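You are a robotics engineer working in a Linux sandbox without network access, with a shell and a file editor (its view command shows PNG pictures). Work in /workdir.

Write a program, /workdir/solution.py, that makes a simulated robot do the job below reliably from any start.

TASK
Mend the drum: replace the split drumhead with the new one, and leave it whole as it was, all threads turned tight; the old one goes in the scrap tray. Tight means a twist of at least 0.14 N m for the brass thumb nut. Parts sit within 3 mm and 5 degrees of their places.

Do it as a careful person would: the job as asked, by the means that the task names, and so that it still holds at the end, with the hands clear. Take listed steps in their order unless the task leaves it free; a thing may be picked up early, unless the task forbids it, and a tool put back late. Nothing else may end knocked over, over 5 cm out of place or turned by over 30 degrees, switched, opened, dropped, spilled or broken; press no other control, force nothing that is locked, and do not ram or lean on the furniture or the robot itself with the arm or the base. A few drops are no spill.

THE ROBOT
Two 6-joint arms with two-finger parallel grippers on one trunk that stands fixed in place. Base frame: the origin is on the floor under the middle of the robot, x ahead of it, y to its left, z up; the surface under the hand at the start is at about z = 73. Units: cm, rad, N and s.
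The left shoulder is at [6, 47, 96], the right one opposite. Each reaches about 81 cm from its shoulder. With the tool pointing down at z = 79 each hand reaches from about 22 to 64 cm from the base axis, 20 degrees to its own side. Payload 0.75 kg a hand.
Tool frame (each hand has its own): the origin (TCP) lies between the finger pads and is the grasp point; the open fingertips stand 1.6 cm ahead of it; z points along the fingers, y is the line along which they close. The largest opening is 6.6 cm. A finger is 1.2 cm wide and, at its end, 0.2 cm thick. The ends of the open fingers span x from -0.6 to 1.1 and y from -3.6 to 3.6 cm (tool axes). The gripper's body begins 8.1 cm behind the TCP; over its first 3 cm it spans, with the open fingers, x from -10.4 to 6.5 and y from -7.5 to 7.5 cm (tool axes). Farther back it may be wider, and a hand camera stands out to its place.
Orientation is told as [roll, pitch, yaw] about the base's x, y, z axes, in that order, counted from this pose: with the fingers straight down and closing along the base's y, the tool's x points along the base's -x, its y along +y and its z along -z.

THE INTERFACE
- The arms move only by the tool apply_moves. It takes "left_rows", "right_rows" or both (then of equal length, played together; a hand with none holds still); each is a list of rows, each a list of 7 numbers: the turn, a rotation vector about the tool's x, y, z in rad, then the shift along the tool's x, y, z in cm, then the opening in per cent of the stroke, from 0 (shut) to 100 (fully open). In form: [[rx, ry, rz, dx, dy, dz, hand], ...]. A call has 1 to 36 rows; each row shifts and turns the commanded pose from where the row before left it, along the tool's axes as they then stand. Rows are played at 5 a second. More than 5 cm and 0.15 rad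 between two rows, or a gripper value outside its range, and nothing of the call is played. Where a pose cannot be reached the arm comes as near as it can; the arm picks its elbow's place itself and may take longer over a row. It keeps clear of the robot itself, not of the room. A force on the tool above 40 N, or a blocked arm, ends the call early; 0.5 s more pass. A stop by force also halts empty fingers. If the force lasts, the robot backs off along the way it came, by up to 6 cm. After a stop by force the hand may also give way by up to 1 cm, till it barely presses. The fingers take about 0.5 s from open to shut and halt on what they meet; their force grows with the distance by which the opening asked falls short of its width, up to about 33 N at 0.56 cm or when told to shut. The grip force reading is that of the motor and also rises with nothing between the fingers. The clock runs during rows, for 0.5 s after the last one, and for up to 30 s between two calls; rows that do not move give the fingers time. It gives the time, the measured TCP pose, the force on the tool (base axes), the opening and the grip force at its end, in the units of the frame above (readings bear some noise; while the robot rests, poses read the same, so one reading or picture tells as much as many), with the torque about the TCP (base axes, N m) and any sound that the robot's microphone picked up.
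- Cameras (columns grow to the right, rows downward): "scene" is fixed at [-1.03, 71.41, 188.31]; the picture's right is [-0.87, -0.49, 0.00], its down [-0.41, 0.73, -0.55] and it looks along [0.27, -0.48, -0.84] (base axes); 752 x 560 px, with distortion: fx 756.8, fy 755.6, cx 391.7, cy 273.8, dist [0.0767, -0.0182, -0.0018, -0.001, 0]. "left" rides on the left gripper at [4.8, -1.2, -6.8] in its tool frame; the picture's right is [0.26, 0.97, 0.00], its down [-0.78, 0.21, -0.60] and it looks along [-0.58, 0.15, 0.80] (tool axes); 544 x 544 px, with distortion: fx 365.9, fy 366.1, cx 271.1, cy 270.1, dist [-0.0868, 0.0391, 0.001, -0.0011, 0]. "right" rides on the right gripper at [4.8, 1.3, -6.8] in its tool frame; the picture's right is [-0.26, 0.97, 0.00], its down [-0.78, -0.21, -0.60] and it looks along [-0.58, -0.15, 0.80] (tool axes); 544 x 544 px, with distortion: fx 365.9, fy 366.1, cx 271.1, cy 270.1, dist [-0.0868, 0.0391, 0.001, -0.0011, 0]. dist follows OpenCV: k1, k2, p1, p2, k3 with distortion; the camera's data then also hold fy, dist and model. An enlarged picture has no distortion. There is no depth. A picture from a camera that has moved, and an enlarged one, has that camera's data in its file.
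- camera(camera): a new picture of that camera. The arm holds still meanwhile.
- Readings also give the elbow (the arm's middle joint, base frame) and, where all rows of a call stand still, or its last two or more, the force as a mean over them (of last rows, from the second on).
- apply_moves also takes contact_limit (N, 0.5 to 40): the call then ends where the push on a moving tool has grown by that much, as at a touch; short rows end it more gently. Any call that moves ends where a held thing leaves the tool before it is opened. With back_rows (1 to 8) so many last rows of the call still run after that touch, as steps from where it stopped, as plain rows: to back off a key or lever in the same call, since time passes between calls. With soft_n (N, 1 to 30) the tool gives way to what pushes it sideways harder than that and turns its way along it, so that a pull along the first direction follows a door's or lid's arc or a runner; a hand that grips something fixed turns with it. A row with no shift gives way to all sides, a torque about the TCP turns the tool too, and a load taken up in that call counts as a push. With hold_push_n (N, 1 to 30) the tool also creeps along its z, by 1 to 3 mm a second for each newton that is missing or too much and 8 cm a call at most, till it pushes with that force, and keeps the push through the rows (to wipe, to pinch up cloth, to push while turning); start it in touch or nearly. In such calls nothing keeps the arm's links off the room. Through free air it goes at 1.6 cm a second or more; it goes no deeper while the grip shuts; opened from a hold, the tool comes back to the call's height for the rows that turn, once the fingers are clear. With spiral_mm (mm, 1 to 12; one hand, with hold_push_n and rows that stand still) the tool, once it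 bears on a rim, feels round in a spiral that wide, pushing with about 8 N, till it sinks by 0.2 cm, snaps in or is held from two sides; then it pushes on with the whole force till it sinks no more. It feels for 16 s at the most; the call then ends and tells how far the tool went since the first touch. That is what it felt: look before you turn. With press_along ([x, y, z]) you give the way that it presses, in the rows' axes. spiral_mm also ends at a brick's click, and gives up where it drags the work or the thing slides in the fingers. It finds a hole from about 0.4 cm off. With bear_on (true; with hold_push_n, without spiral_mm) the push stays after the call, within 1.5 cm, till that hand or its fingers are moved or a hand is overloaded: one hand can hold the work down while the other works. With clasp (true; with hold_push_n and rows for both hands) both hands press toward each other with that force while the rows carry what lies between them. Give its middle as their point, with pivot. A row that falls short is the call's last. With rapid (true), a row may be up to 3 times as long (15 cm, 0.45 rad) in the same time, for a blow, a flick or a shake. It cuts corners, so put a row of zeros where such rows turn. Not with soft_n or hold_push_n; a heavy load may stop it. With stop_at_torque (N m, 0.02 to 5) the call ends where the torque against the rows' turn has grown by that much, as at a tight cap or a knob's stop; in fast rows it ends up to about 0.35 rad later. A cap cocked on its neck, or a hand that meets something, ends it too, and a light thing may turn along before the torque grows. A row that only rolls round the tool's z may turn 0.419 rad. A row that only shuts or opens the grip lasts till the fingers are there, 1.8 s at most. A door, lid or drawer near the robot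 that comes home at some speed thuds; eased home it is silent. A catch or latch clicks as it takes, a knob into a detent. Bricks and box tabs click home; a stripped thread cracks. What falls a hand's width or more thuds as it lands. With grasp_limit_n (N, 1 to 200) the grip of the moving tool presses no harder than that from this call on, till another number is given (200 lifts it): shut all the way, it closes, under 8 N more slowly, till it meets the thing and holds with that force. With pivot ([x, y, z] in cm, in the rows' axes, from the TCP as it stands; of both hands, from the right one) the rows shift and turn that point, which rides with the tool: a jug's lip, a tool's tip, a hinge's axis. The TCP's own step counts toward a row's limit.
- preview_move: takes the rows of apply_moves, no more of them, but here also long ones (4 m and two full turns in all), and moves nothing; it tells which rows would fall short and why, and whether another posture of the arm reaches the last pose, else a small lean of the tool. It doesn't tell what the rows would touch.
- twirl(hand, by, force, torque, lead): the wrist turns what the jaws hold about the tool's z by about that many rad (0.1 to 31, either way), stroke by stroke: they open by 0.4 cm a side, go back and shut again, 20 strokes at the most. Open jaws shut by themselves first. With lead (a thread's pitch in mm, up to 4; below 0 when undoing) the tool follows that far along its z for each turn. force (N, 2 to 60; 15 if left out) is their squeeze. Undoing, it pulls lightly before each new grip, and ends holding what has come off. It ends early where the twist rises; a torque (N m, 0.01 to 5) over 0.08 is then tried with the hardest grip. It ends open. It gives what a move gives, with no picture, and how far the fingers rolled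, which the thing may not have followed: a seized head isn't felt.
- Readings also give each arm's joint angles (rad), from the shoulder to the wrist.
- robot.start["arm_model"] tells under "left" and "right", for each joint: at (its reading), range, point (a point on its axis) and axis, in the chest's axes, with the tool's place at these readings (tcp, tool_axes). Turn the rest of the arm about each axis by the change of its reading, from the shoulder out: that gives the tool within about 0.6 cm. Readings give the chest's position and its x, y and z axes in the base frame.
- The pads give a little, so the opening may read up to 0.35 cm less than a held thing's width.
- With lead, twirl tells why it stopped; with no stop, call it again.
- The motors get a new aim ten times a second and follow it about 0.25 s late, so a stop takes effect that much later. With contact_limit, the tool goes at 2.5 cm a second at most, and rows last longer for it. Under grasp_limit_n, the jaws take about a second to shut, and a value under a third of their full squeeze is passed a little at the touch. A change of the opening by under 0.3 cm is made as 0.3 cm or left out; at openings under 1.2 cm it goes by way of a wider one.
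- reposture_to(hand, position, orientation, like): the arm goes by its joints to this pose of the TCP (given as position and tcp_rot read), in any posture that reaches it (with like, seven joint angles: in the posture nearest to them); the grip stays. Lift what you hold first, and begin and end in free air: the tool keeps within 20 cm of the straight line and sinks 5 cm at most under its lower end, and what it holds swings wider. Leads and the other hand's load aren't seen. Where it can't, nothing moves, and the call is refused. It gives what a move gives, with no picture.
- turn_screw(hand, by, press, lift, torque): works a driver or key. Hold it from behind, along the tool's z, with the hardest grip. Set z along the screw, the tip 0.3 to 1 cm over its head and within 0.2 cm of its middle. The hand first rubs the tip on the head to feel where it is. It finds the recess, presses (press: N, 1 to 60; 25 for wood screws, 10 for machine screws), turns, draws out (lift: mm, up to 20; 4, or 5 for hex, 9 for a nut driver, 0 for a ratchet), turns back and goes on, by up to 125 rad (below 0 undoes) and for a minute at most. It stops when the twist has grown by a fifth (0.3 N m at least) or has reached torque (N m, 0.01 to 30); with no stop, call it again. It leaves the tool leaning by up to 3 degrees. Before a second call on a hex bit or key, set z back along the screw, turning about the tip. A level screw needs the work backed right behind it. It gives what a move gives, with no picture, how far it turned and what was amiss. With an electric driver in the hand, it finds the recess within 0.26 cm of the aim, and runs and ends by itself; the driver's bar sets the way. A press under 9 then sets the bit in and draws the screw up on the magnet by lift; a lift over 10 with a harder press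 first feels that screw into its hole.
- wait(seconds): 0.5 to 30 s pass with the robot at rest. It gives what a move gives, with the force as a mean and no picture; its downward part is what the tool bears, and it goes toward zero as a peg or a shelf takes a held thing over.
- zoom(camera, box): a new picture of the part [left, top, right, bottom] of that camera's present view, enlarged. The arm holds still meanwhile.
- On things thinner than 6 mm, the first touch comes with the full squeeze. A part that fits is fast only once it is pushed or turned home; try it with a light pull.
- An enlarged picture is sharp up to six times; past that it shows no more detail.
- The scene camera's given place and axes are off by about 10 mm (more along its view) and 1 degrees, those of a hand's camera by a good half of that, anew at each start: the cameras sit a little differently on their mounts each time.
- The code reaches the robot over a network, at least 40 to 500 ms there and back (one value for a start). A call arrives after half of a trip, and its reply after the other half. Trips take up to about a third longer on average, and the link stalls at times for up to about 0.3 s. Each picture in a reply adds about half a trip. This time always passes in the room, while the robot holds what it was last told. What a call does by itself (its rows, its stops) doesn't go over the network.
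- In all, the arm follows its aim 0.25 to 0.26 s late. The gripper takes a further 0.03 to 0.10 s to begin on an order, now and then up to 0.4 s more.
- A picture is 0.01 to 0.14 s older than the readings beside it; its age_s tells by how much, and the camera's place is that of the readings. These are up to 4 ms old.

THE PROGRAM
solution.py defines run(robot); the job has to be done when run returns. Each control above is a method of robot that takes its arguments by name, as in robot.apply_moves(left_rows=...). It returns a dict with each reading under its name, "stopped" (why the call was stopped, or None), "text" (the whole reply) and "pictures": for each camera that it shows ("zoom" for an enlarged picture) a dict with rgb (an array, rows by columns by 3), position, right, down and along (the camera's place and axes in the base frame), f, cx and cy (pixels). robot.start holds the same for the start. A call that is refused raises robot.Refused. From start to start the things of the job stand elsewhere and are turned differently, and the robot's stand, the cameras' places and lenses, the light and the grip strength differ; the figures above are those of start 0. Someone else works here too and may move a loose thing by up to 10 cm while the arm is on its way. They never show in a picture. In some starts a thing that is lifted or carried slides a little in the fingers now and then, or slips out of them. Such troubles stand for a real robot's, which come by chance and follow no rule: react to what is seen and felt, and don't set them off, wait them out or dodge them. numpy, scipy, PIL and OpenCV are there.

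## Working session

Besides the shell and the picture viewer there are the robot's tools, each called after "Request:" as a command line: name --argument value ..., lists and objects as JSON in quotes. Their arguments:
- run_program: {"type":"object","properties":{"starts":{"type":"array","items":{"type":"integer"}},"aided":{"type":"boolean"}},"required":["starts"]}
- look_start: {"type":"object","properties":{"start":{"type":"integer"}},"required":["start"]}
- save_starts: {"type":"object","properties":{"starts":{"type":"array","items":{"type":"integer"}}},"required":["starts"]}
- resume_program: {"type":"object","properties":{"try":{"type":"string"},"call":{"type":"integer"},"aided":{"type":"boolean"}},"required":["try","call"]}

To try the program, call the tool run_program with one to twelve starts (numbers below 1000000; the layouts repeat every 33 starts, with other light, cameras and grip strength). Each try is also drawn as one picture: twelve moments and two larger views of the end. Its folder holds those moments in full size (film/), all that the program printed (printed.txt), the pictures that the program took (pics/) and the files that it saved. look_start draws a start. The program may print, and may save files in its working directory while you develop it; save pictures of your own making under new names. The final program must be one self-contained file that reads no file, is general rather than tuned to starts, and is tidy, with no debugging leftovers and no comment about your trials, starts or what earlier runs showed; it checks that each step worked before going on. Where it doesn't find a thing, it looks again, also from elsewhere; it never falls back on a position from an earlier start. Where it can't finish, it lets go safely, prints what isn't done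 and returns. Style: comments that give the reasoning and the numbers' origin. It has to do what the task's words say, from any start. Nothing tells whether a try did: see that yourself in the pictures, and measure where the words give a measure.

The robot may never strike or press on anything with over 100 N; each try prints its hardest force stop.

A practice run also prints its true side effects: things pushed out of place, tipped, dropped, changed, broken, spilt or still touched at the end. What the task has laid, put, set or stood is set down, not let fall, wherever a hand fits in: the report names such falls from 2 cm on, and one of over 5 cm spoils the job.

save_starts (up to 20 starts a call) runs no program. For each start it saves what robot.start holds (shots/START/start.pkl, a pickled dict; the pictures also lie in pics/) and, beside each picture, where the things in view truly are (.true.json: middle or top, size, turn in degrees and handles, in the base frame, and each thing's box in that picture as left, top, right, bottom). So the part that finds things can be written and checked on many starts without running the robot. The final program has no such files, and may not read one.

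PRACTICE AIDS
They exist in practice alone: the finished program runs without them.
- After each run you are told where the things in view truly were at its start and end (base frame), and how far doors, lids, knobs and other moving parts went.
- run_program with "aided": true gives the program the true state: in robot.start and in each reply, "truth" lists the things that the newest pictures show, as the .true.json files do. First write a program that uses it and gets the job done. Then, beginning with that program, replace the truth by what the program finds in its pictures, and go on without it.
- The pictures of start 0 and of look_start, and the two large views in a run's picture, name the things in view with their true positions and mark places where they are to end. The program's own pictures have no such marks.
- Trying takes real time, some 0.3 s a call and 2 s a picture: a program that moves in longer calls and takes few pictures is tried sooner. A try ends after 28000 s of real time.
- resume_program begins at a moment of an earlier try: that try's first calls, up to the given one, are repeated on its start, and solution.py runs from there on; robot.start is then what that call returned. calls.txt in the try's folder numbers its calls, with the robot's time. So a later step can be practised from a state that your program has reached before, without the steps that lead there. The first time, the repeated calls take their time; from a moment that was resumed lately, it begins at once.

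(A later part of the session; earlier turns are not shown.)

View /tmp/m.png

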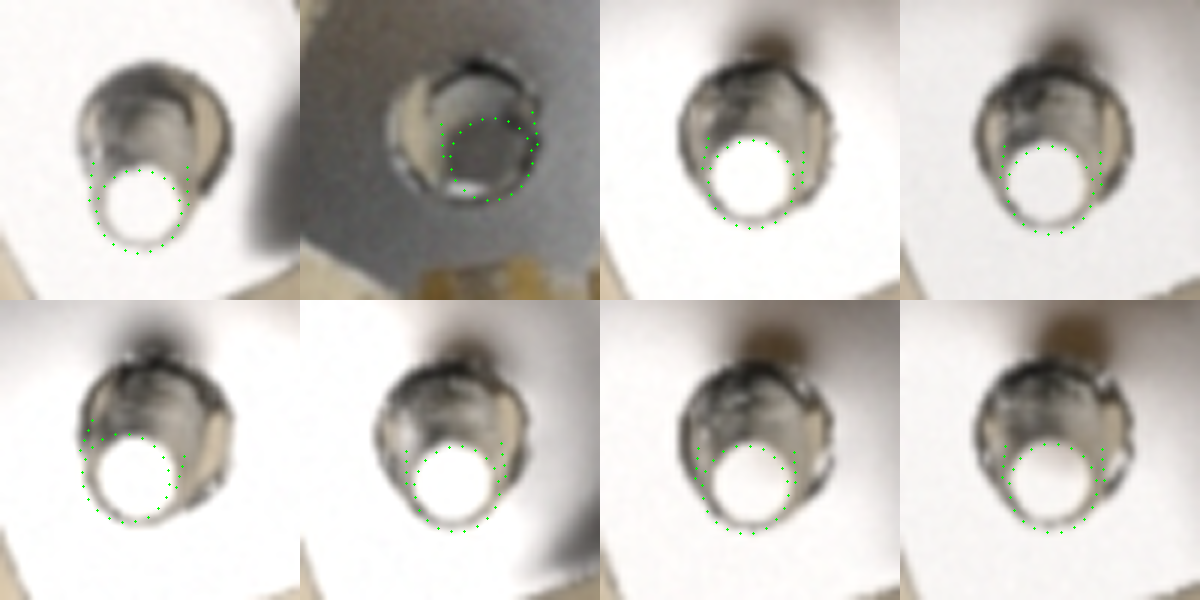

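```bash
cd /workdir && ls && ls parts dev && wc -l parts/*.py && cat parts/00_base.py parts/10_vision.py
```

```text
dev
parts
pics
runs
shots
solution.py
start0
dev:
arm1.py
build.py
ck.py
col.py
dbg.py
dims.py
e10.py
e11.py
e12.py
e13.py
e14.py
e15.py
e16.py
e17.py
e18.py
e19.py
e20.py
e21.py
e22.py
exp1.py
exp2.py
exp3.py
exp4.py
exp5.py
exp6.py
exp7.py
exp8.py
exp9.py
expu.py
fing.py
fit1.pkl
fit1.py
fit2.pkl
kcal.py
kin.py
lib.py
lib0.py
m0.png
m1.png
m2.png
mont.py
plot.py
show.sh
sub.py
summ.py
t1.py
t10.py
t11.py
t12.py
t13.py
t14.py
t15.py
t16.py
t17.py
t18.py
t2.py
t3.py
t4.py
t5.py
t6.py
t7.py
t8.py
t9.py
tips.py
top.py
v.png
vis1.py

parts:
00_base.py
10_vision.py
15_models.py
17_find.py
18_bench.py
20_arm.py
30_calib.py
40_workshop.py
50_shift.py
60_nuts.py
70_hoop.py
75_heads.py
80_tighten.py
  132 parts/00_base.py
  229 parts/10_vision.py
  162 parts/15_models.py
  108 parts/17_find.py
   72 parts/18_bench.py
  236 parts/20_arm.py
   66 parts/30_calib.py
  215 parts/40_workshop.py
  104 parts/50_shift.py
  182 parts/60_nuts.py
  124 parts/70_hoop.py
  228 parts/75_heads.py
  126 parts/80_tighten.py
 1984 total
import math

import cv2
import numpy as np
from scipy.optimize import least_squares
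from scipy.spatial.transform import Rotation

UP = np.array([0.0, 0.0, 1.0])
TOOL_DOWN = np.diag([-1.0, 1.0, -1.0])  # tool axes at roll = pitch = yaw = 0
STROKE = 6.6                            # largest opening, cm


def rot(v):
    """Rotation matrix of a rotation vector."""
    return cv2.Rodrigues(np.asarray(v, float))[0]


def rotvec(R):
    return Rotation.from_matrix(R).as_rotvec()


def pose(p=(0, 0, 0), R=None):
    T = np.eye(4)
    T[:3, 3] = p
    if R is not None:
        T[:3, :3] = R
    return T


def inv(T):
    return pose(-T[:3, :3].T @ T[:3, 3], T[:3, :3].T)


def apply(T, P):
    return np.asarray(P, float) @ T[:3, :3].T + T[:3, 3]


def twist(x):
    """Small pose change from six numbers: shift, then rotation vector."""
    return pose(x[:3], rot(x[3:6]))


def untwist(T):
    return np.r_[T[:3, 3], rotvec(T[:3, :3])]


def shifted(T, d):
    return pose(T[:3, 3] + d, T[:3, :3])


def blend(A, B, t):
    """The pose a fraction t of the straight way from A to B."""
    turn = rotvec(A[:3, :3].T @ B[:3, :3])
    return pose(A[:3, 3] + t * (B[:3, 3] - A[:3, 3]), A[:3, :3] @ rot(t * turn))


def flat(x, y, z, yaw=0.0):
    return pose([x, y, z], rot(UP * yaw))


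def levelled(T, z):
    return flat(T[0, 3], T[1, 3], z, bearing(T[:3, 0]))


def lean_of(T):
    """The angle between a pose's z axis and the vertical."""
    return math.acos(min(1.0, abs(T[2, 2])))


def downward(p, yaw):
    """Tool pose with the fingers straight down; the camera then looks toward yaw."""
    return pose(p, rot(UP * yaw) @ TOOL_DOWN)


def heading(a):
    return np.array([math.cos(a), math.sin(a), 0.0])


def bearing(v):
    return math.atan2(v[1], v[0])


def wrap(a, period=2 * math.pi):
    return (a + period / 2) % period - period / 2


def norm(v):
    return float(np.linalg.norm(v))


def unit(v):
    return v / (np.linalg.norm(v, axis=-1, keepdims=True) + 1e-12)


class Chain:
    """Kinematics of one arm from the robot's own arm model."""

    JOINTS = [0, 1, 3, 4, 5, 6]  # the model's third joint is a dummy

    def __init__(self, model, chest):
        j = self.JOINTS
        self.rest = np.array(model["at"])[j]
        self.points = np.array(model["point"])[j] + chest
        self.axes = unit(np.array(model["axis"])[j])
        self.limits = np.array(model["range"])[j]
        self.tool = pose(np.array(model["tcp"]) + chest,
                         Rotation.from_matrix(np.array(model["tool_axes"]).T).as_matrix())
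        self.shoulder = self.points[1]

    def forward(self, q):
        """Tool pose and Jacobian (base axes) at joint angles q."""
        R, t = np.eye(3), np.zeros(3)
        axes, points = np.empty((6, 3)), np.empty((6, 3))
        for i in range(6):
            axes[i], points[i] = R @ self.axes[i], R @ self.points[i] + t
            R = R @ rot(self.axes[i] * (q[i] - self.rest[i]))
            t = points[i] - R @ self.points[i]
        T = pose(t, R) @ self.tool
        return T, np.vstack([np.cross(axes, T[:3, 3] - points).T, axes.T])

    def inverse(self, T, q):
        """Joint angles near q for the tool pose T, or None."""
        q = np.array(q, float)
        for _ in range(40):
            now, J = self.forward(q)
            e = np.r_[T[:3, 3] - now[:3, 3], 20 * rotvec(T[:3, :3] @ now[:3, :3].T)]
            if norm(e) < 2e-3:
                return q
            J[3:] *= 20
            d = np.linalg.solve(J.T @ J + 1e-2 * np.eye(6), J.T @ e)
            q += d * min(1.0, 0.4 / np.abs(d).max())
        return None


# ---------------------------------------------------------------- pictures

class Shot:
    """A picture with its camera pose and two feature planes: brightness and warmth.

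    Warmth, (R - B) / (R + B), hardly depends on shading: brass is about 0.42, the table
    0.13, steel and the new head 0, the shell -0.3.
    """

    def __init__(self, picture):
        self.rgb = picture["rgb"]
        self.height, self.width = self.rgb.shape[:2]
        self.focal = np.array([picture["f"], picture.get("fy", picture["f"])])
        self.centre = np.array([picture["cx"], picture["cy"]])
        self.lens = np.array(picture.get("dist", np.zeros(5)), float)
        axes = np.array([picture["right"], picture["down"], picture["along"]]).T
        self.T = pose(picture["position"], Rotation.from_matrix(axes).as_matrix())
        x = cv2.GaussianBlur(self.rgb.astype(np.float32), (0, 0), 0.8)
        self.light = np.sqrt(x.mean(2) / 64)
        self.warmth = (x[..., 0] - x[..., 2]) / (x[..., 0] + x[..., 2] + 30)
        self.planes = np.dstack([self.light, self.warmth])
        self.hidden = np.zeros((self.height, self.width), np.uint8)

    def project(self, X):
        """Pixels of points in the camera's frame."""
        n = np.clip(X[..., :2] / np.maximum(X[..., 2:], 0.5), -1.5, 1.5)
        x, y = n[..., 0], n[..., 1]
        k1, k2, p1, p2 = self.lens[:4]
        r = x * x + y * y
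        g = 1 + r * (k1 + k2 * r)
        return np.stack([x * g + 2 * p1 * x * y + p2 * (r + 2 * x * x),
                         y * g + p1 * (r + 2 * y * y) + 2 * p2 * x * y], -1) * self.focal + self.centre

    def pixels(self, P):
        return self.project(apply(inv(self.T), P))

    def on_plane(self, uv, z):
        """Where the rays of these pixels meet the level plane at height z."""
        K = np.array([[self.focal[0], 0, self.centre[0]], [0, self.focal[1], self.centre[1]], [0, 0, 1]])
        n = cv2.undistortPoints(np.asarray(uv, float).reshape(-1, 1, 2), K, self.lens)[:, 0]
        rays = np.c_[n, np.ones(len(n))] @ self.T[:3, :3].T
        return self.T[:3, 3] + rays * ((z - self.T[2, 3]) / np.minimum(rays[:, 2:], -1e-3))

    def shows(self, uv):
        i = np.round(uv).astype(int)
        u, v = i[..., 0], i[..., 1]
        inside = (u >= 2) & (v >= 2) & (u < self.width - 2) & (v < self.height - 2)
        return inside & (self.hidden[np.clip(v, 0, self.height - 1), np.clip(u, 0, self.width - 1)] == 0)

    def hide(self, P, margin=4):
        """Mark the convex hull of these points as covering the view."""
        X = apply(inv(self.T), P)
        X = X[X[:, 2] > 1.0]
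        if len(X) > 2:
            hull = cv2.convexHull(np.round(self.project(X)).astype(np.int32))
            cv2.fillConvexPoly(self.hidden, hull, 1)
            cv2.polylines(self.hidden, [hull], True, 1, 2 * margin + 1)


# What an edge has on its inner side; it decides which change across the edge counts.
ANY, BRASS, BLUE, DARK, LIGHT = range(5)


class Outline:
    """The edges of a thing as seen from `eye`, and the solids that may cover them."""

    def __init__(self, eye):
        self.eye = eye
        self.edges, self.tubes, self.boxes = [], [], []
        self.detail = 2 if 0 < eye[2] < 23 else 1  # from close by, edges are longer in the picture

    def add(self, P, along, outward, kind):
        self.edges.append([P, np.broadcast_to(along, P.shape), np.broadcast_to(outward, P.shape),
                           np.broadcast_to(kind, len(P))])

    def circle(self, c, r, z, n, kind=ANY, facing=0):
        """A level circle; facing = 1 keeps only the arc toward the eye, -1 the arc away."""
        a = (np.arange(n * self.detail) + 0.5) * 2 * math.pi / (n * self.detail)
        e = np.c_[np.cos(a), np.sin(a), 0 * a]
        P = e * r + [c[0], c[1], z]
        keep = ((self.eye - P) * e).sum(1) * facing >= 0
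        self.add(P, np.cross(UP, e), e, np.where(keep, kind, -1))

    def flanks(self, c, r, z0, z1, n, kind=ANY):
        """The two silhouette lines of an upright cylinder."""
        v = self.eye[:2] - c[:2]
        half = math.acos(min(1.0, r / (norm(v) + 1e-9)))
        for a in (bearing(v) + half, bearing(v) - half):
            foot = heading(a) * r + [c[0], c[1], 0]
            self.line(foot + UP * z0, foot + UP * z1, n, heading(a), kind if half > 0 else -1)

    def line(self, A, B, n, outward, kind=ANY):
        t = (np.arange(n * self.detail) + 0.5) / (n * self.detail)
        self.add(A + t[:, None] * (B - A), unit(B - A), outward, kind)

    def in_sight(self, P):
        """Which points no solid covers; solids are shrunk a little so that their own edges pass."""
        e = 0.03
        d = unit(self.eye - P)
        d = np.where(np.abs(d) < 1e-6, 1e-6, d)
        clear = np.ones(len(P), bool)
        for c, inner, outer, z0, z1 in self.tubes:
            ta, tb = (z0 + e - P[:, 2]) / d[:, 2], (z1 - e - P[:, 2]) / d[:, 2]
            t0, t1 = np.maximum(np.minimum(ta, tb), 0), np.maximum(ta, tb)
            o, v = P[:, :2] - c[:2], d[:, :2]
            nearest = np.clip(-(o * v).sum(1) / (v * v).sum(1), t0, t1)
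            r0, r1, rn = (np.linalg.norm(o + t[:, None] * v, axis=1) for t in (t0, t1, nearest))
            clear &= ~((t1 > t0) & (rn < outer - e) & (np.maximum(r0, r1) > inner + e))
        for yaw, low, high in self.boxes:
            R = rot(UP * yaw)
            o, v = P @ R, d @ R
            v = np.where(np.abs(v) < 1e-6, 1e-6, v)
            ta, tb = (np.array(low) + e - o) / v, (np.array(high) - e - o) / v
            clear &= np.maximum(np.minimum(ta, tb).max(1), 0) >= np.maximum(ta, tb).min(1)
        return clear


def edge_samples(shot, outline_of, T, cover=None):
    """The visible edge points of a thing at pose T: pixels, normals in the picture, kinds, and
    how far each moves along its normal for a twist of the thing about its own origin."""
    C = inv(shot.T) @ T
    outline = outline_of(inv(C)[:3, 3])
    P, along, outward, kind = (np.concatenate(x) for x in zip(*outline.edges))
    X = apply(C, P)
    keep = (kind >= 0) & (X[:, 2] > 2) & shot.shows(shot.project(X))
    keep[keep] = outline.in_sight(P[keep])
    if cover is not None:
        cover_of, at = cover
        keep[keep] = cover_of(apply(inv(at), shot.T[:3, 3])).in_sight(apply(inv(at) @ T, P[keep]))
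    P, X, along, outward, kind = P[keep], X[keep], along[keep], outward[keep], kind[keep]
    uv = shot.project(X)
    G = np.stack([(shot.project(X + 0.01 * C[:3, i]) - uv) / 0.01 for i in range(3)], -1)
    normal = unit(np.einsum("nij,nj->ni", G, along)[:, ::-1] * [1, -1])
    a = np.einsum("ni,nij->nj", normal, G)
    sign = np.where((a * outward).sum(1) < 0, -1.0, 1.0)[:, None]
    return uv, normal * sign, kind, np.c_[a, np.cross(P, a)] * sign


def edge_strength(shot, uv, normal, kind, reach):
    """Edge strength (0 to 1) at each pixel step within `reach` along each normal."""
    steps = np.arange(-reach - 1, reach + 2)
    grid = (uv[:, None] + steps[None, :, None] * normal[:, None]).astype(np.float32)
    aside = (normal[:, None, ::-1] * [1, -1]).astype(np.float32)
    v = sum(cv2.remap(shot.planes, grid + j * aside, None, cv2.INTER_LINEAR,
                      borderMode=cv2.BORDER_REPLICATE) for j in (-1, 0, 1)) / 3
    slope = (v[:, 2:] - v[:, :-2]) / 2
    light, warmth, k = slope[..., 0], slope[..., 1], kind[:, None]
    s = np.select([k == ANY, k == BRASS, k == BLUE, k == DARK, k == LIGHT],
                  [np.hypot(light, 1.5 * warmth), -warmth, warmth, light, -light])
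    s = np.maximum(s, 0) * shot.shows(grid[:, 1:-1])
    return s / (s + 0.03)  # 0.03 a pixel is a clear edge; glints count for little more


class Fit:
    """A fitted pose, the share of its edges that were found, and its information matrix."""

    def __init__(self, T, share=0.0, count=0, information=None):
        self.T, self.share, self.count, self.information = T, share, count, information


def fit_edges(shots, outline_of, T, spread, reaches=(12, 6, 4), prior=None, cover=None):
    """Move the pose T until the thing's outline lies on the edges in the shots.

    `spread` is the prior's standard deviation for each part of the twist. Each point is drawn
    softly toward all edges near it, over a shrinking range, so a wrong neighbour seldom wins.
    """
    prior = T if prior is None else prior
    stiffness = np.diag(1 / np.array(spread, float) ** 2)
    for reach in reaches:
        parts = []
        for shot in shots:
            uv, normal, kind, J = edge_samples(shot, outline_of, T, cover)
            if len(uv):
                parts.append((edge_strength(shot, uv, normal, kind, reach + 2), kind, J))
        if sum(len(p[1]) for p in parts) < 8:
            return Fit(T)
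        s, kind, J = (np.concatenate(x) for x in zip(*parts))
        left, mid, right = s[:, :-2], s[:, 1:-1], s[:, 2:]
        peak = (mid >= left) & (mid > right) & (mid > 0.21)
        place = np.arange(-reach - 1, reach + 2) + peak * 0.5 * (left - right) / np.minimum(
            left - 2 * mid + right, -1e-9)
        trust = np.where(kind == ANY, 1.0, 2.0)
        strength = peak * mid * trust[:, None]
        x0, x = untwist(inv(prior) @ T), np.zeros(6)
        for sigma in np.geomspace(reach / 2, max(reach / 8, 0.8), 8):
            gap = place - (J @ x)[:, None]
            w = strength * np.exp(-0.5 * (gap / sigma) ** 2)
            total = w.sum(1)
            pull = (w * gap).sum(1) / (total + 1e-9)
            # Neighbouring points err alike, so each counts as if it were three sigma uncertain.
            weight = trust * total / (total + 0.15) / (3 * sigma) ** 2
            H = (J.T * weight) @ J
            x += np.linalg.solve(H + stiffness, J.T @ (weight * pull) - stiffness @ (x0 + x))
        T = T @ twist(x)
    return Fit(T, float((total > 0.15).mean()), len(total), H)


def search_edges(shots, outline_of, T, twists, blur=2.0, cover=None):
    """Of many small twists of T, the one that puts most of the outline on edges."""
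    score = np.zeros(len(twists))
    for shot in shots:
        uv, normal, kind, J = edge_samples(shot, outline_of, T, cover)
        if not len(uv):
            continue
        moves = np.round(twists @ J.T).astype(np.int32)
        reach = int(min(np.abs(moves).max() + 1, 120))
        s = edge_strength(shot, uv, normal, kind, reach).astype(np.float32)
        s = cv2.GaussianBlur(s * s, (0, 0), sigmaX=blur, sigmaY=0.01)
        s = (s - s.mean(1, keepdims=True)) * np.where(kind == ANY, 1, 2)[:, None]
        score += s[np.arange(len(uv)), np.clip(moves + reach, 0, 2 * reach)].sum(1)
    return T @ twist(twists[score.argmax()])


def lattice(*ranges):
    """All twists on a grid; each range is (half width, step), or None for a part held at zero."""
    axes = [np.zeros(1) if r is None else np.arange(-r[0], r[0] + r[1] / 2, r[1]) for r in ranges]
    axes += [np.zeros(1)] * (6 - len(axes))
    return np.stack(np.meshgrid(*axes), -1).reshape(-1, 6)


def brass_spots(shot):
    """Middle pixel and area of each brass-coloured patch."""
    table = np.percentile(shot.warmth[shot.light > 1.0], 75) if (shot.light > 1.0).any() else 0.13
    mask = (shot.warmth > np.clip(table, 0.08, 0.2) + 0.16) & (shot.light > 0.6) & (shot.hidden == 0)
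    mask = cv2.morphologyEx(mask.astype(np.uint8), cv2.MORPH_OPEN, np.ones((3, 3), np.uint8))
    _, _, stats, middles = cv2.connectedComponentsWithStats(mask)
    return middles[1:], stats[1:, cv2.CC_STAT_AREA]
```

```bash
cd /workdir && cat parts/15_models.py parts/17_find.py parts/18_bench.py
```

```text
# ---------------------------------------------------------------- the parts' shapes
# Sizes in cm, measured on close pictures; heights count from the table under the shell.

TABLE = 73.0
ORIGIN, NOTHING = np.zeros(3), np.zeros((0, 3))
STUD_CIRCLE, STUD_R, STUD_TOP = 10.4, 0.27, 6.3
SHELL_R, SHELL_TOP = 7.57, 5.5
RING_R, RING_FOOT, RING_TOP = 8.37, 4.3, 5.0              # a head, seated on the shell
SKIN_R, SKIN = 7.8, 5.7
HOOP_IN, HOOP_OUT, HOOP_TOP = 7.9, 8.37, 6.86
EAR_END, EAR_HALF, EAR_TOP, HOLE_R = 11.46, 1.06, 5.33, 0.43
NUT_R, FACE_R, NECK_R, BORE_R = 1.05, 0.98, 0.6, 0.31
NECK_H, KNURL_TOP, NUT_H = 1.35, 2.3, 2.47
TRAY_HALF, TRAY_TOP, TRAY_FLOOR = 11.0, 2.8, 0.4
REST_R, REST_TOP = 5.0, 5.0                               # the block under the new head
TIP, PAD_MIDDLE = 1.6, 0.37                               # the fingertips along the tool's z and x


def stud(k):
    return heading(k * math.pi / 3) * STUD_CIRCLE


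def finger_edges(width, side, back):
    """Far inner and near outer edge of a finger, `back` cm behind its tip (tool frame)."""
    return (np.array([-0.117 - 0.357 * back, side * (width / 2 + 0.097 * back), TIP - back]),
            np.array([0.859 + 0.202 * back, side * (width / 2 + 0.18 + 0.426 * back), TIP - back]))


def open_fingers(eye):
    o = Outline(eye)
    for side in (1, -1):
        outward = np.array([0.0, side, 0.0])
        o.line(finger_edges(STROKE, side, 0.1)[0], finger_edges(STROKE, side, 4.5)[0], 24, -outward, DARK)
        o.line(finger_edges(STROKE, side, 0.15)[1], finger_edges(STROKE, side, 2.2)[1], 20, outward, DARK)
        y = side * (STROKE / 2 + 0.014)
        o.line(np.array([0.0, y, TIP]), np.array([0.7, y, TIP]), 8, -outward, DARK)
    return o


def finger_hulls(width):
    """Convex pieces that together cover both fingers (tool frame)."""
    for side in (1, -1):
        blade = []
        for back in range(9):
            far, near = finger_edges(width, side, back)
            blade += [far, near, [near[0], side * width / 2, near[2]], [far[0], near[1], far[2]]]
        yield np.array(blade)
        yield np.array([[x, side * (width / 2 + y), z] for x in (-2.0, 1.45)
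                        for y in (1.2, 3, 5, 8) for z in (-0.6, -2.5, -4.5, -6)])


def add_nut(o, c, z):
    """A thumb nut standing on its neck at height z."""
    o.tubes += [(c, -1, NUT_R, z + NECK_H, z + KNURL_TOP), (c, -1, NECK_R, z, z + NECK_H)]
    if o.detail == 1:
        o.circle(c, BORE_R, z + NUT_H, 12, DARK)
        o.circle(c, NUT_R, z + (KNURL_TOP + NUT_H) / 2, 24, BRASS, facing=-1)
    else:  # from close by, glints and mirrored things change the colours
        o.circle(c, BORE_R, z + NUT_H, 12)
        o.circle(c, FACE_R, z + NUT_H, 24)
    o.circle(c, NUT_R, z + NECK_H, 24, BRASS if o.detail == 1 else ANY, facing=1)
    o.flanks(c, NUT_R, z + NECK_H, z + KNURL_TOP, 4, BRASS)
    o.flanks(c, NECK_R, z, z + NECK_H, 4, BRASS)


def add_hoop(o):
    o.tubes.append((ORIGIN, HOOP_IN, HOOP_OUT, RING_TOP, HOOP_TOP))
    o.circle(ORIGIN, HOOP_IN, HOOP_TOP, 90)
    o.circle(ORIGIN, HOOP_OUT, HOOP_TOP, 90, facing=-1 if o.detail == 1 else 0)
    for k in range(6):
        yaw = k * math.pi / 3
        e, t, z = heading(yaw), heading(yaw + math.pi / 2), UP * EAR_TOP
        o.boxes.append((yaw, [HOOP_IN, -EAR_HALF, RING_TOP], [EAR_END, EAR_HALF, EAR_TOP]))
        for s in (t, -t):
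            o.line(e * 8.5 + s * EAR_HALF + z, e * EAR_END + s * EAR_HALF + z, 7, s)
        o.line(e * EAR_END - t * EAR_HALF + z, e * EAR_END + t * EAR_HALF + z, 5, e)


def add_ear(o):
    """One ear with its bare stud, about the middle of its hole; x points outward."""
    o.detail = 2
    o.tubes += [(-stud(0), HOOP_IN, HOOP_OUT + 0.15, -1.0, HOOP_TOP - EAR_TOP),
                (ORIGIN, -1, STUD_R, 0, STUD_TOP - EAR_TOP)]
    e, t = heading(0), heading(math.pi / 2)
    end = e * (EAR_END - STUD_CIRCLE)
    for s in (t, -t):
        o.line(s * EAR_HALF - 1.7 * e, s * EAR_HALF + end, 10, s)
    o.line(end - t * EAR_HALF, end + t * EAR_HALF, 10, e)
    o.circle(ORIGIN, HOLE_R, 0, 8)


def add_stud_end(o):
    """The part of a stud that stands out of its ear; its end is chamfered."""
    o.detail = 2
    o.circle(ORIGIN, STUD_R - 0.04, STUD_TOP - EAR_TOP, 10)
    o.flanks(ORIGIN, STUD_R, 0.1, STUD_TOP - EAR_TOP, 2)


def add_shell(o, stud_top):
    o.tubes.append((ORIGIN, -1, SHELL_R, 0, SHELL_TOP))
    o.circle(ORIGIN, SHELL_R, 0, 60, BLUE, facing=1)
    o.flanks(ORIGIN, SHELL_R, 0, RING_FOOT, 5, BLUE)
    for k in range(6):
        o.boxes.append((k * math.pi / 3, [7.5, -0.6, 1.4], [11.1, 0.6, 2.6]))
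        o.flanks(stud(k), STUD_R, 2.6, stud_top, round(2.2 * (stud_top - 2.6)))


def add_head(o):
    o.tubes += [(ORIGIN, -1, RING_R, RING_FOOT, RING_TOP), (ORIGIN, -1, SKIN_R, RING_TOP, SKIN)]
    o.circle(ORIGIN, SKIN_R, SKIN, 90, LIGHT)
    o.circle(ORIGIN, RING_R, RING_FOOT, 90, facing=1)
    o.circle(ORIGIN, RING_R, RING_TOP, 90, facing=-1)


def add_tray(o):
    for k in range(4):
        e, t = heading(k * math.pi / 2), heading((k + 1) * math.pi / 2)
        middle = e * TRAY_HALF + UP * (0 if o.eye @ e > TRAY_HALF else TRAY_TOP)
        o.line(middle - 9 * t, middle + 9 * t, 30, e, BLUE)


class Shape:
    """What the finder needs to know of a thing: its outline, the rim to look for first (half
    width and height; round unless it has four corners), and how often it repeats in a turn."""

    def __init__(self, draw, rim, height, repeats):
        self.draw, self.rim, self.height, self.repeats = draw, rim, height, repeats

    def __call__(self, eye):
        o = Outline(eye)
        self.draw(o)
        return o


def drum_shape(nuts, hoop, head):
    """The drum as far as it is put together; `nuts` tells how high each stands above its ear."""
    def draw(o):
        add_shell(o, RING_TOP if hoop else STUD_TOP)
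        if hoop:
            add_hoop(o)
            o.tubes.append((ORIGIN, -1, RING_R, RING_FOOT, RING_TOP))
            o.circle(ORIGIN, RING_R, RING_FOOT, 60, facing=1)
        elif head:
            add_head(o)
        else:
            o.circle(ORIGIN, SHELL_R, SHELL_TOP, 90, facing=-1)
        for k, lift in nuts.items():
            add_nut(o, stud(k), EAR_TOP + lift)
    if hoop:
        return Shape(draw, HOOP_IN, HOOP_TOP, 6)
    return Shape(draw, SKIN_R, SKIN, 6) if head else Shape(draw, SHELL_R, SHELL_TOP, 6)


NUT = Shape(lambda o: add_nut(o, ORIGIN, 0.0), NUT_R, NUT_H, 0)
EAR = Shape(add_ear, HOLE_R, 0.0, 1)
STUD_END = Shape(add_stud_end, STUD_R, 0.0, 0)
HOOP = Shape(add_hoop, HOOP_IN, HOOP_TOP, 6)
SHELL = Shape(lambda o: add_shell(o, STUD_TOP), SHELL_R, SHELL_TOP, 6)
HEAD = Shape(add_head, SKIN_R, SKIN, 0)
TRAY = Shape(add_tray, TRAY_HALF, TRAY_TOP, 4)


# ---------------------------------------------------------------- finding things on the table

CELL = 0.5
GRID_X, GRID_Y = np.arange(14, 84, CELL), np.arange(-90, 90, CELL)
GRID = np.stack(np.meshgrid(GRID_X, GRID_Y, indexing="ij"), -1)


def top_view(shot, image, z, fineness=1):
    """An image of the shot laid on the level plane at height z, and where that is in view."""
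    xs, ys = (a[0] + CELL * ((np.arange(len(a) * fineness) + 0.5) / fineness - 0.5) for a in (GRID_X, GRID_Y))
    X = apply(inv(shot.T), np.stack([*np.meshgrid(xs, ys, indexing="ij"), np.full((len(xs), len(ys)), z)], -1))
    uv = shot.project(X)
    return cv2.remap(image, uv.astype(np.float32), None, cv2.INTER_LINEAR), shot.shows(uv) & (X[..., 2] > 3)


def edge_directions(shot, z):
    """Edges in the top view as complex numbers with the angle doubled, so that sides don't count."""
    planes, seen = top_view(shot, shot.planes * np.float32([1, 1.5]), z, 3)
    g = (cv2.Sobel(planes, -1, 0, 1) + 1j * cv2.Sobel(planes, -1, 1, 0)) / 8
    field = (g * g).sum(-1)
    field *= cv2.erode(seen.astype(np.uint8), np.ones((3, 3))) / (np.abs(field) + 0.03 ** 2)
    return field.reshape(len(GRID_X), 3, len(GRID_Y), 3).mean((1, 3))


def rim_pattern(shape, yaw):
    """The edge directions that the shape's rim makes, with half a centimetre of tolerance."""
    a = np.arange(-32, 33) * CELL
    w = (a[:, None] + 1j * a) * np.exp(-1j * yaw)
    if shape.repeats == 4:
        size, direction = np.maximum(abs(w.real), abs(w.imag)), np.sign(abs(w.real) - abs(w.imag))
    else:
        size, direction = abs(w), w * w / (abs(w) ** 2 + 1e-9)
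    return np.exp(-0.5 * ((size - shape.rim) / 0.5) ** 2) * direction * np.exp(2j * yaw)


def candidates(shot, shape, near, allowed, count=3):
    """Level poses at the height of `near`, in the allowed cells, where a rim like the shape's shows."""
    field = edge_directions(shot, near[2, 3] + shape.height)
    yaws = np.arange(0, math.pi / 2, 0.1) if shape.repeats == 4 else [0.0]
    votes = np.stack([sum(cv2.filter2D(part(field), -1, part(rim_pattern(shape, yaw)), borderType=cv2.BORDER_CONSTANT)
                          for part in (np.real, np.imag)) for yaw in yaws])
    votes *= allowed
    for _ in range(count):
        k, i, j = np.unravel_index(votes.argmax(), votes.shape)
        if votes[k, i, j] < 10:  # a whole rim gives about a hundred
            return
        yield flat(*GRID[i, j], near[2, 3], yaws[k])
        votes *= np.linalg.norm(GRID - GRID[i, j], axis=-1) > 3


def turned_like(T, other, repeats):
    """Of the poses that look the same as T, the one turned most like `other`."""
    turn = bearing((inv(other) @ T)[:3, 0])
    return T @ flat(0, 0, 0, (wrap(turn, 2 * math.pi / repeats) if repeats else 0) - turn)


def match(shots, shape, T, tilt=0.01, rise=0.3, step=0.15, cover=None):
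    """Fit a thing that stands within eight steps (cm) of T."""
    turn = (0.6 * step, 0.12 * step) if shape.repeats else None
    twists = lattice((8 * step, step), (8 * step, step), None, None, None, turn)
    found = search_edges(shots, shape, T, twists, cover=cover)
    return fit_edges(shots, shape, found, [2, 2, rise, tilt, tilt, 0.1 if turn else 1e-4], (10, 6, 4), cover=cover)


def match_turned(shot, shape, T, pivot, swing, **looseness):
    """Like `match`, for a thing that may also have turned by `swing` about a point of its own."""
    best = Fit(T)
    for turn in sorted(np.arange(-int(swing / 0.08), int(swing / 0.08) + 1) * 0.08, key=abs):
        fit = match([shot], shape, T @ flat(*pivot, turn) @ pose(-pivot), **looseness)
        if fit.share > best.share + 0.02:
            best = fit
        if best.share > 0.88:  # a fit that is off by an ear's width stays under 0.75
            break
    return best


def find(shot, shape, near, within, others=(), **looseness):
    """The best fit of the shape within so far of the pose `near`, and clear of the other things."""
    best, allowed = Fit(near), np.linalg.norm(GRID - near[:2, 3], axis=-1) < within
    for thing in others:
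        allowed &= thing.gap(GRID) > 0
    for T in candidates(shot, shape, near, allowed):
        yaws = bearing(near[:3, 0]) + np.arange(-3, 3) * math.pi / 18 if shape.repeats == 6 else [0.0]
        for yaw in yaws:
            fit = match([shot], shape, T @ flat(0, 0, 0, yaw), **looseness)
            if fit.count > 60 and fit.share > best.share:
                best = fit
    best.T = turned_like(best.T, near, shape.repeats)
    if shape.repeats == 6 and best.count:  # where nuts are missing, one of the six turns fits better
        fits = [fit_edges([shot], shape, best.T @ flat(0, 0, 0, k * math.pi / 3), [0.1] * 3 + [0.005] * 3, (4,))
                for k in range(6)]
        best = max(fits, key=lambda fit: fit.share + 0.04 * (fit is fits[0]))
    return best


def bare_table(shots):
    """The grid cells that any shot shows in the table's colour."""
    bare = np.zeros(GRID.shape[:2], bool)
    for shot in shots:
        colour, seen = top_view(shot, cv2.blur(shot.rgb.astype(np.float32), (3, 3)), TABLE)
        r, g, b = np.moveaxis(colour, -1, 0)
        tint = np.dstack([r - b, 2 * g - r - b]) / (r + g + b + 1)[..., None]
        warm = seen & (tint[..., 0] > 0.06) & (r > 40)
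        if warm.sum() > 500:
            bare |= warm & (np.abs(tint - np.median(tint[warm], 0)).max(-1) < 0.035)
    return cv2.morphologyEx(bare.astype(np.uint8), cv2.MORPH_OPEN, np.ones((3, 3))) > 0


# ---------------------------------------------------------------- room on the table

PLATFORM_EDGE, PLATFORM_TOP = 19.5, 83.5  # the robot's own stand
CLUTTER_TOP = 100.0                       # whatever is not part of the job is taken to be this tall

# Corners of the gripper's rail, motor housing, camera and wrist (tool frame).
GRIPPER = np.array([[x, y, z] for xs, ys, zs in (((-2.0, 2.3), (-7.5, -4, 4, 7.5), (-7.5, -10)),
                                                 ((-11, -6), (-3, 3), (-8.5, -13.5)),
                                                 ((4, 8.5), (-3.5, 3.5), (-6, -10)),
                                                 ((-4, 4), (-4, 4), (-15, -20, -24)))
                    for x in xs for y in ys for z in zs])


class Thing:
    """Something that stands on the table: its pose, its footprint and its height."""

    def __init__(self, T, half, top, square=False):
        self.T, self.half, self.top, self.square = T, half, top, square

    @property
    def at(self):
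        return self.T[:3, 3]

    def gap(self, P):
        """Level distance from the footprint to each point; below zero inside it."""
        o = (P[..., :2] - self.at[:2]) @ self.T[:2, :2]
        if not self.square:
            return np.linalg.norm(o, axis=-1) - self.half
        o = np.abs(o) - self.half
        return np.linalg.norm(np.maximum(o, 0), axis=-1) + np.minimum(o.max(-1), 0)


class Bench:
    """The table's edges, the things of the job, and the clutter that has to be left alone."""

    def __init__(self, bare, things):
        self.things = things
        for thing in things:
            bare = bare | (thing.gap(GRID) < 3.5)  # with the strip that it hides from the cameras
        _, labels, stats, _ = cv2.connectedComponentsWithStats(
            cv2.morphologyEx(bare.astype(np.uint8), cv2.MORPH_OPEN, np.ones((9, 9))))
        top = labels == 1 + stats[1:, cv2.CC_STAT_AREA].argmax()
        # Floor of the table's colour makes bulges, so each edge is taken where most of it lies.
        columns = top[:, top.sum(0) > 40]
        self.near = max(GRID_X[int(np.percentile(columns.argmax(0), 75))], PLATFORM_EDGE + 1.5)
        rows = top[(GRID_X > self.near + 3) & (GRID_X < self.near + 35)]
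        self.right = GRID_Y[int(np.percentile(rows.argmax(1), 80))]
        self.left = GRID_Y[-1 - int(np.percentile(rows[:, ::-1].argmax(1), 80))]
        clutter = ~bare & (self.from_edge(GRID) > 4)
        clutter = cv2.morphologyEx(clutter.astype(np.uint8), cv2.MORPH_OPEN, np.ones((4, 4)))
        self.clutter = cv2.distanceTransform(1 - clutter, cv2.DIST_L2, 5) * CELL

    def from_edge(self, P):
        return np.minimum(P[..., 0] - self.near, np.minimum(P[..., 1] - self.right, self.left - P[..., 1]))

    def from_clutter(self, P):
        i = np.round((P[..., :2] - GRID[0, 0]) / CELL).astype(int)
        return self.clutter[np.clip(i[..., 0], 0, len(GRID_X) - 1), np.clip(i[..., 1], 0, len(GRID_Y) - 1)]

    def room(self, P, besides=()):
        """Level distance from each point to the nearest thing or clutter."""
        return np.min([self.from_clutter(P)] + [t.gap(P) for t in self.things if t not in besides], 0)

    def clearance(self, P, besides=()):
        """How far the nearest of the points stays from everything, over it or beside it."""
        z = P[:, 2]
        gaps = [z - TABLE, np.maximum(P[:, 0] - PLATFORM_EDGE, z - PLATFORM_TOP),
                np.maximum(self.from_clutter(P), z - CLUTTER_TOP)]
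        gaps += [np.maximum(t.gap(P), z - TABLE - t.top) for t in self.things if t not in besides]
        return float(np.min(gaps))
```

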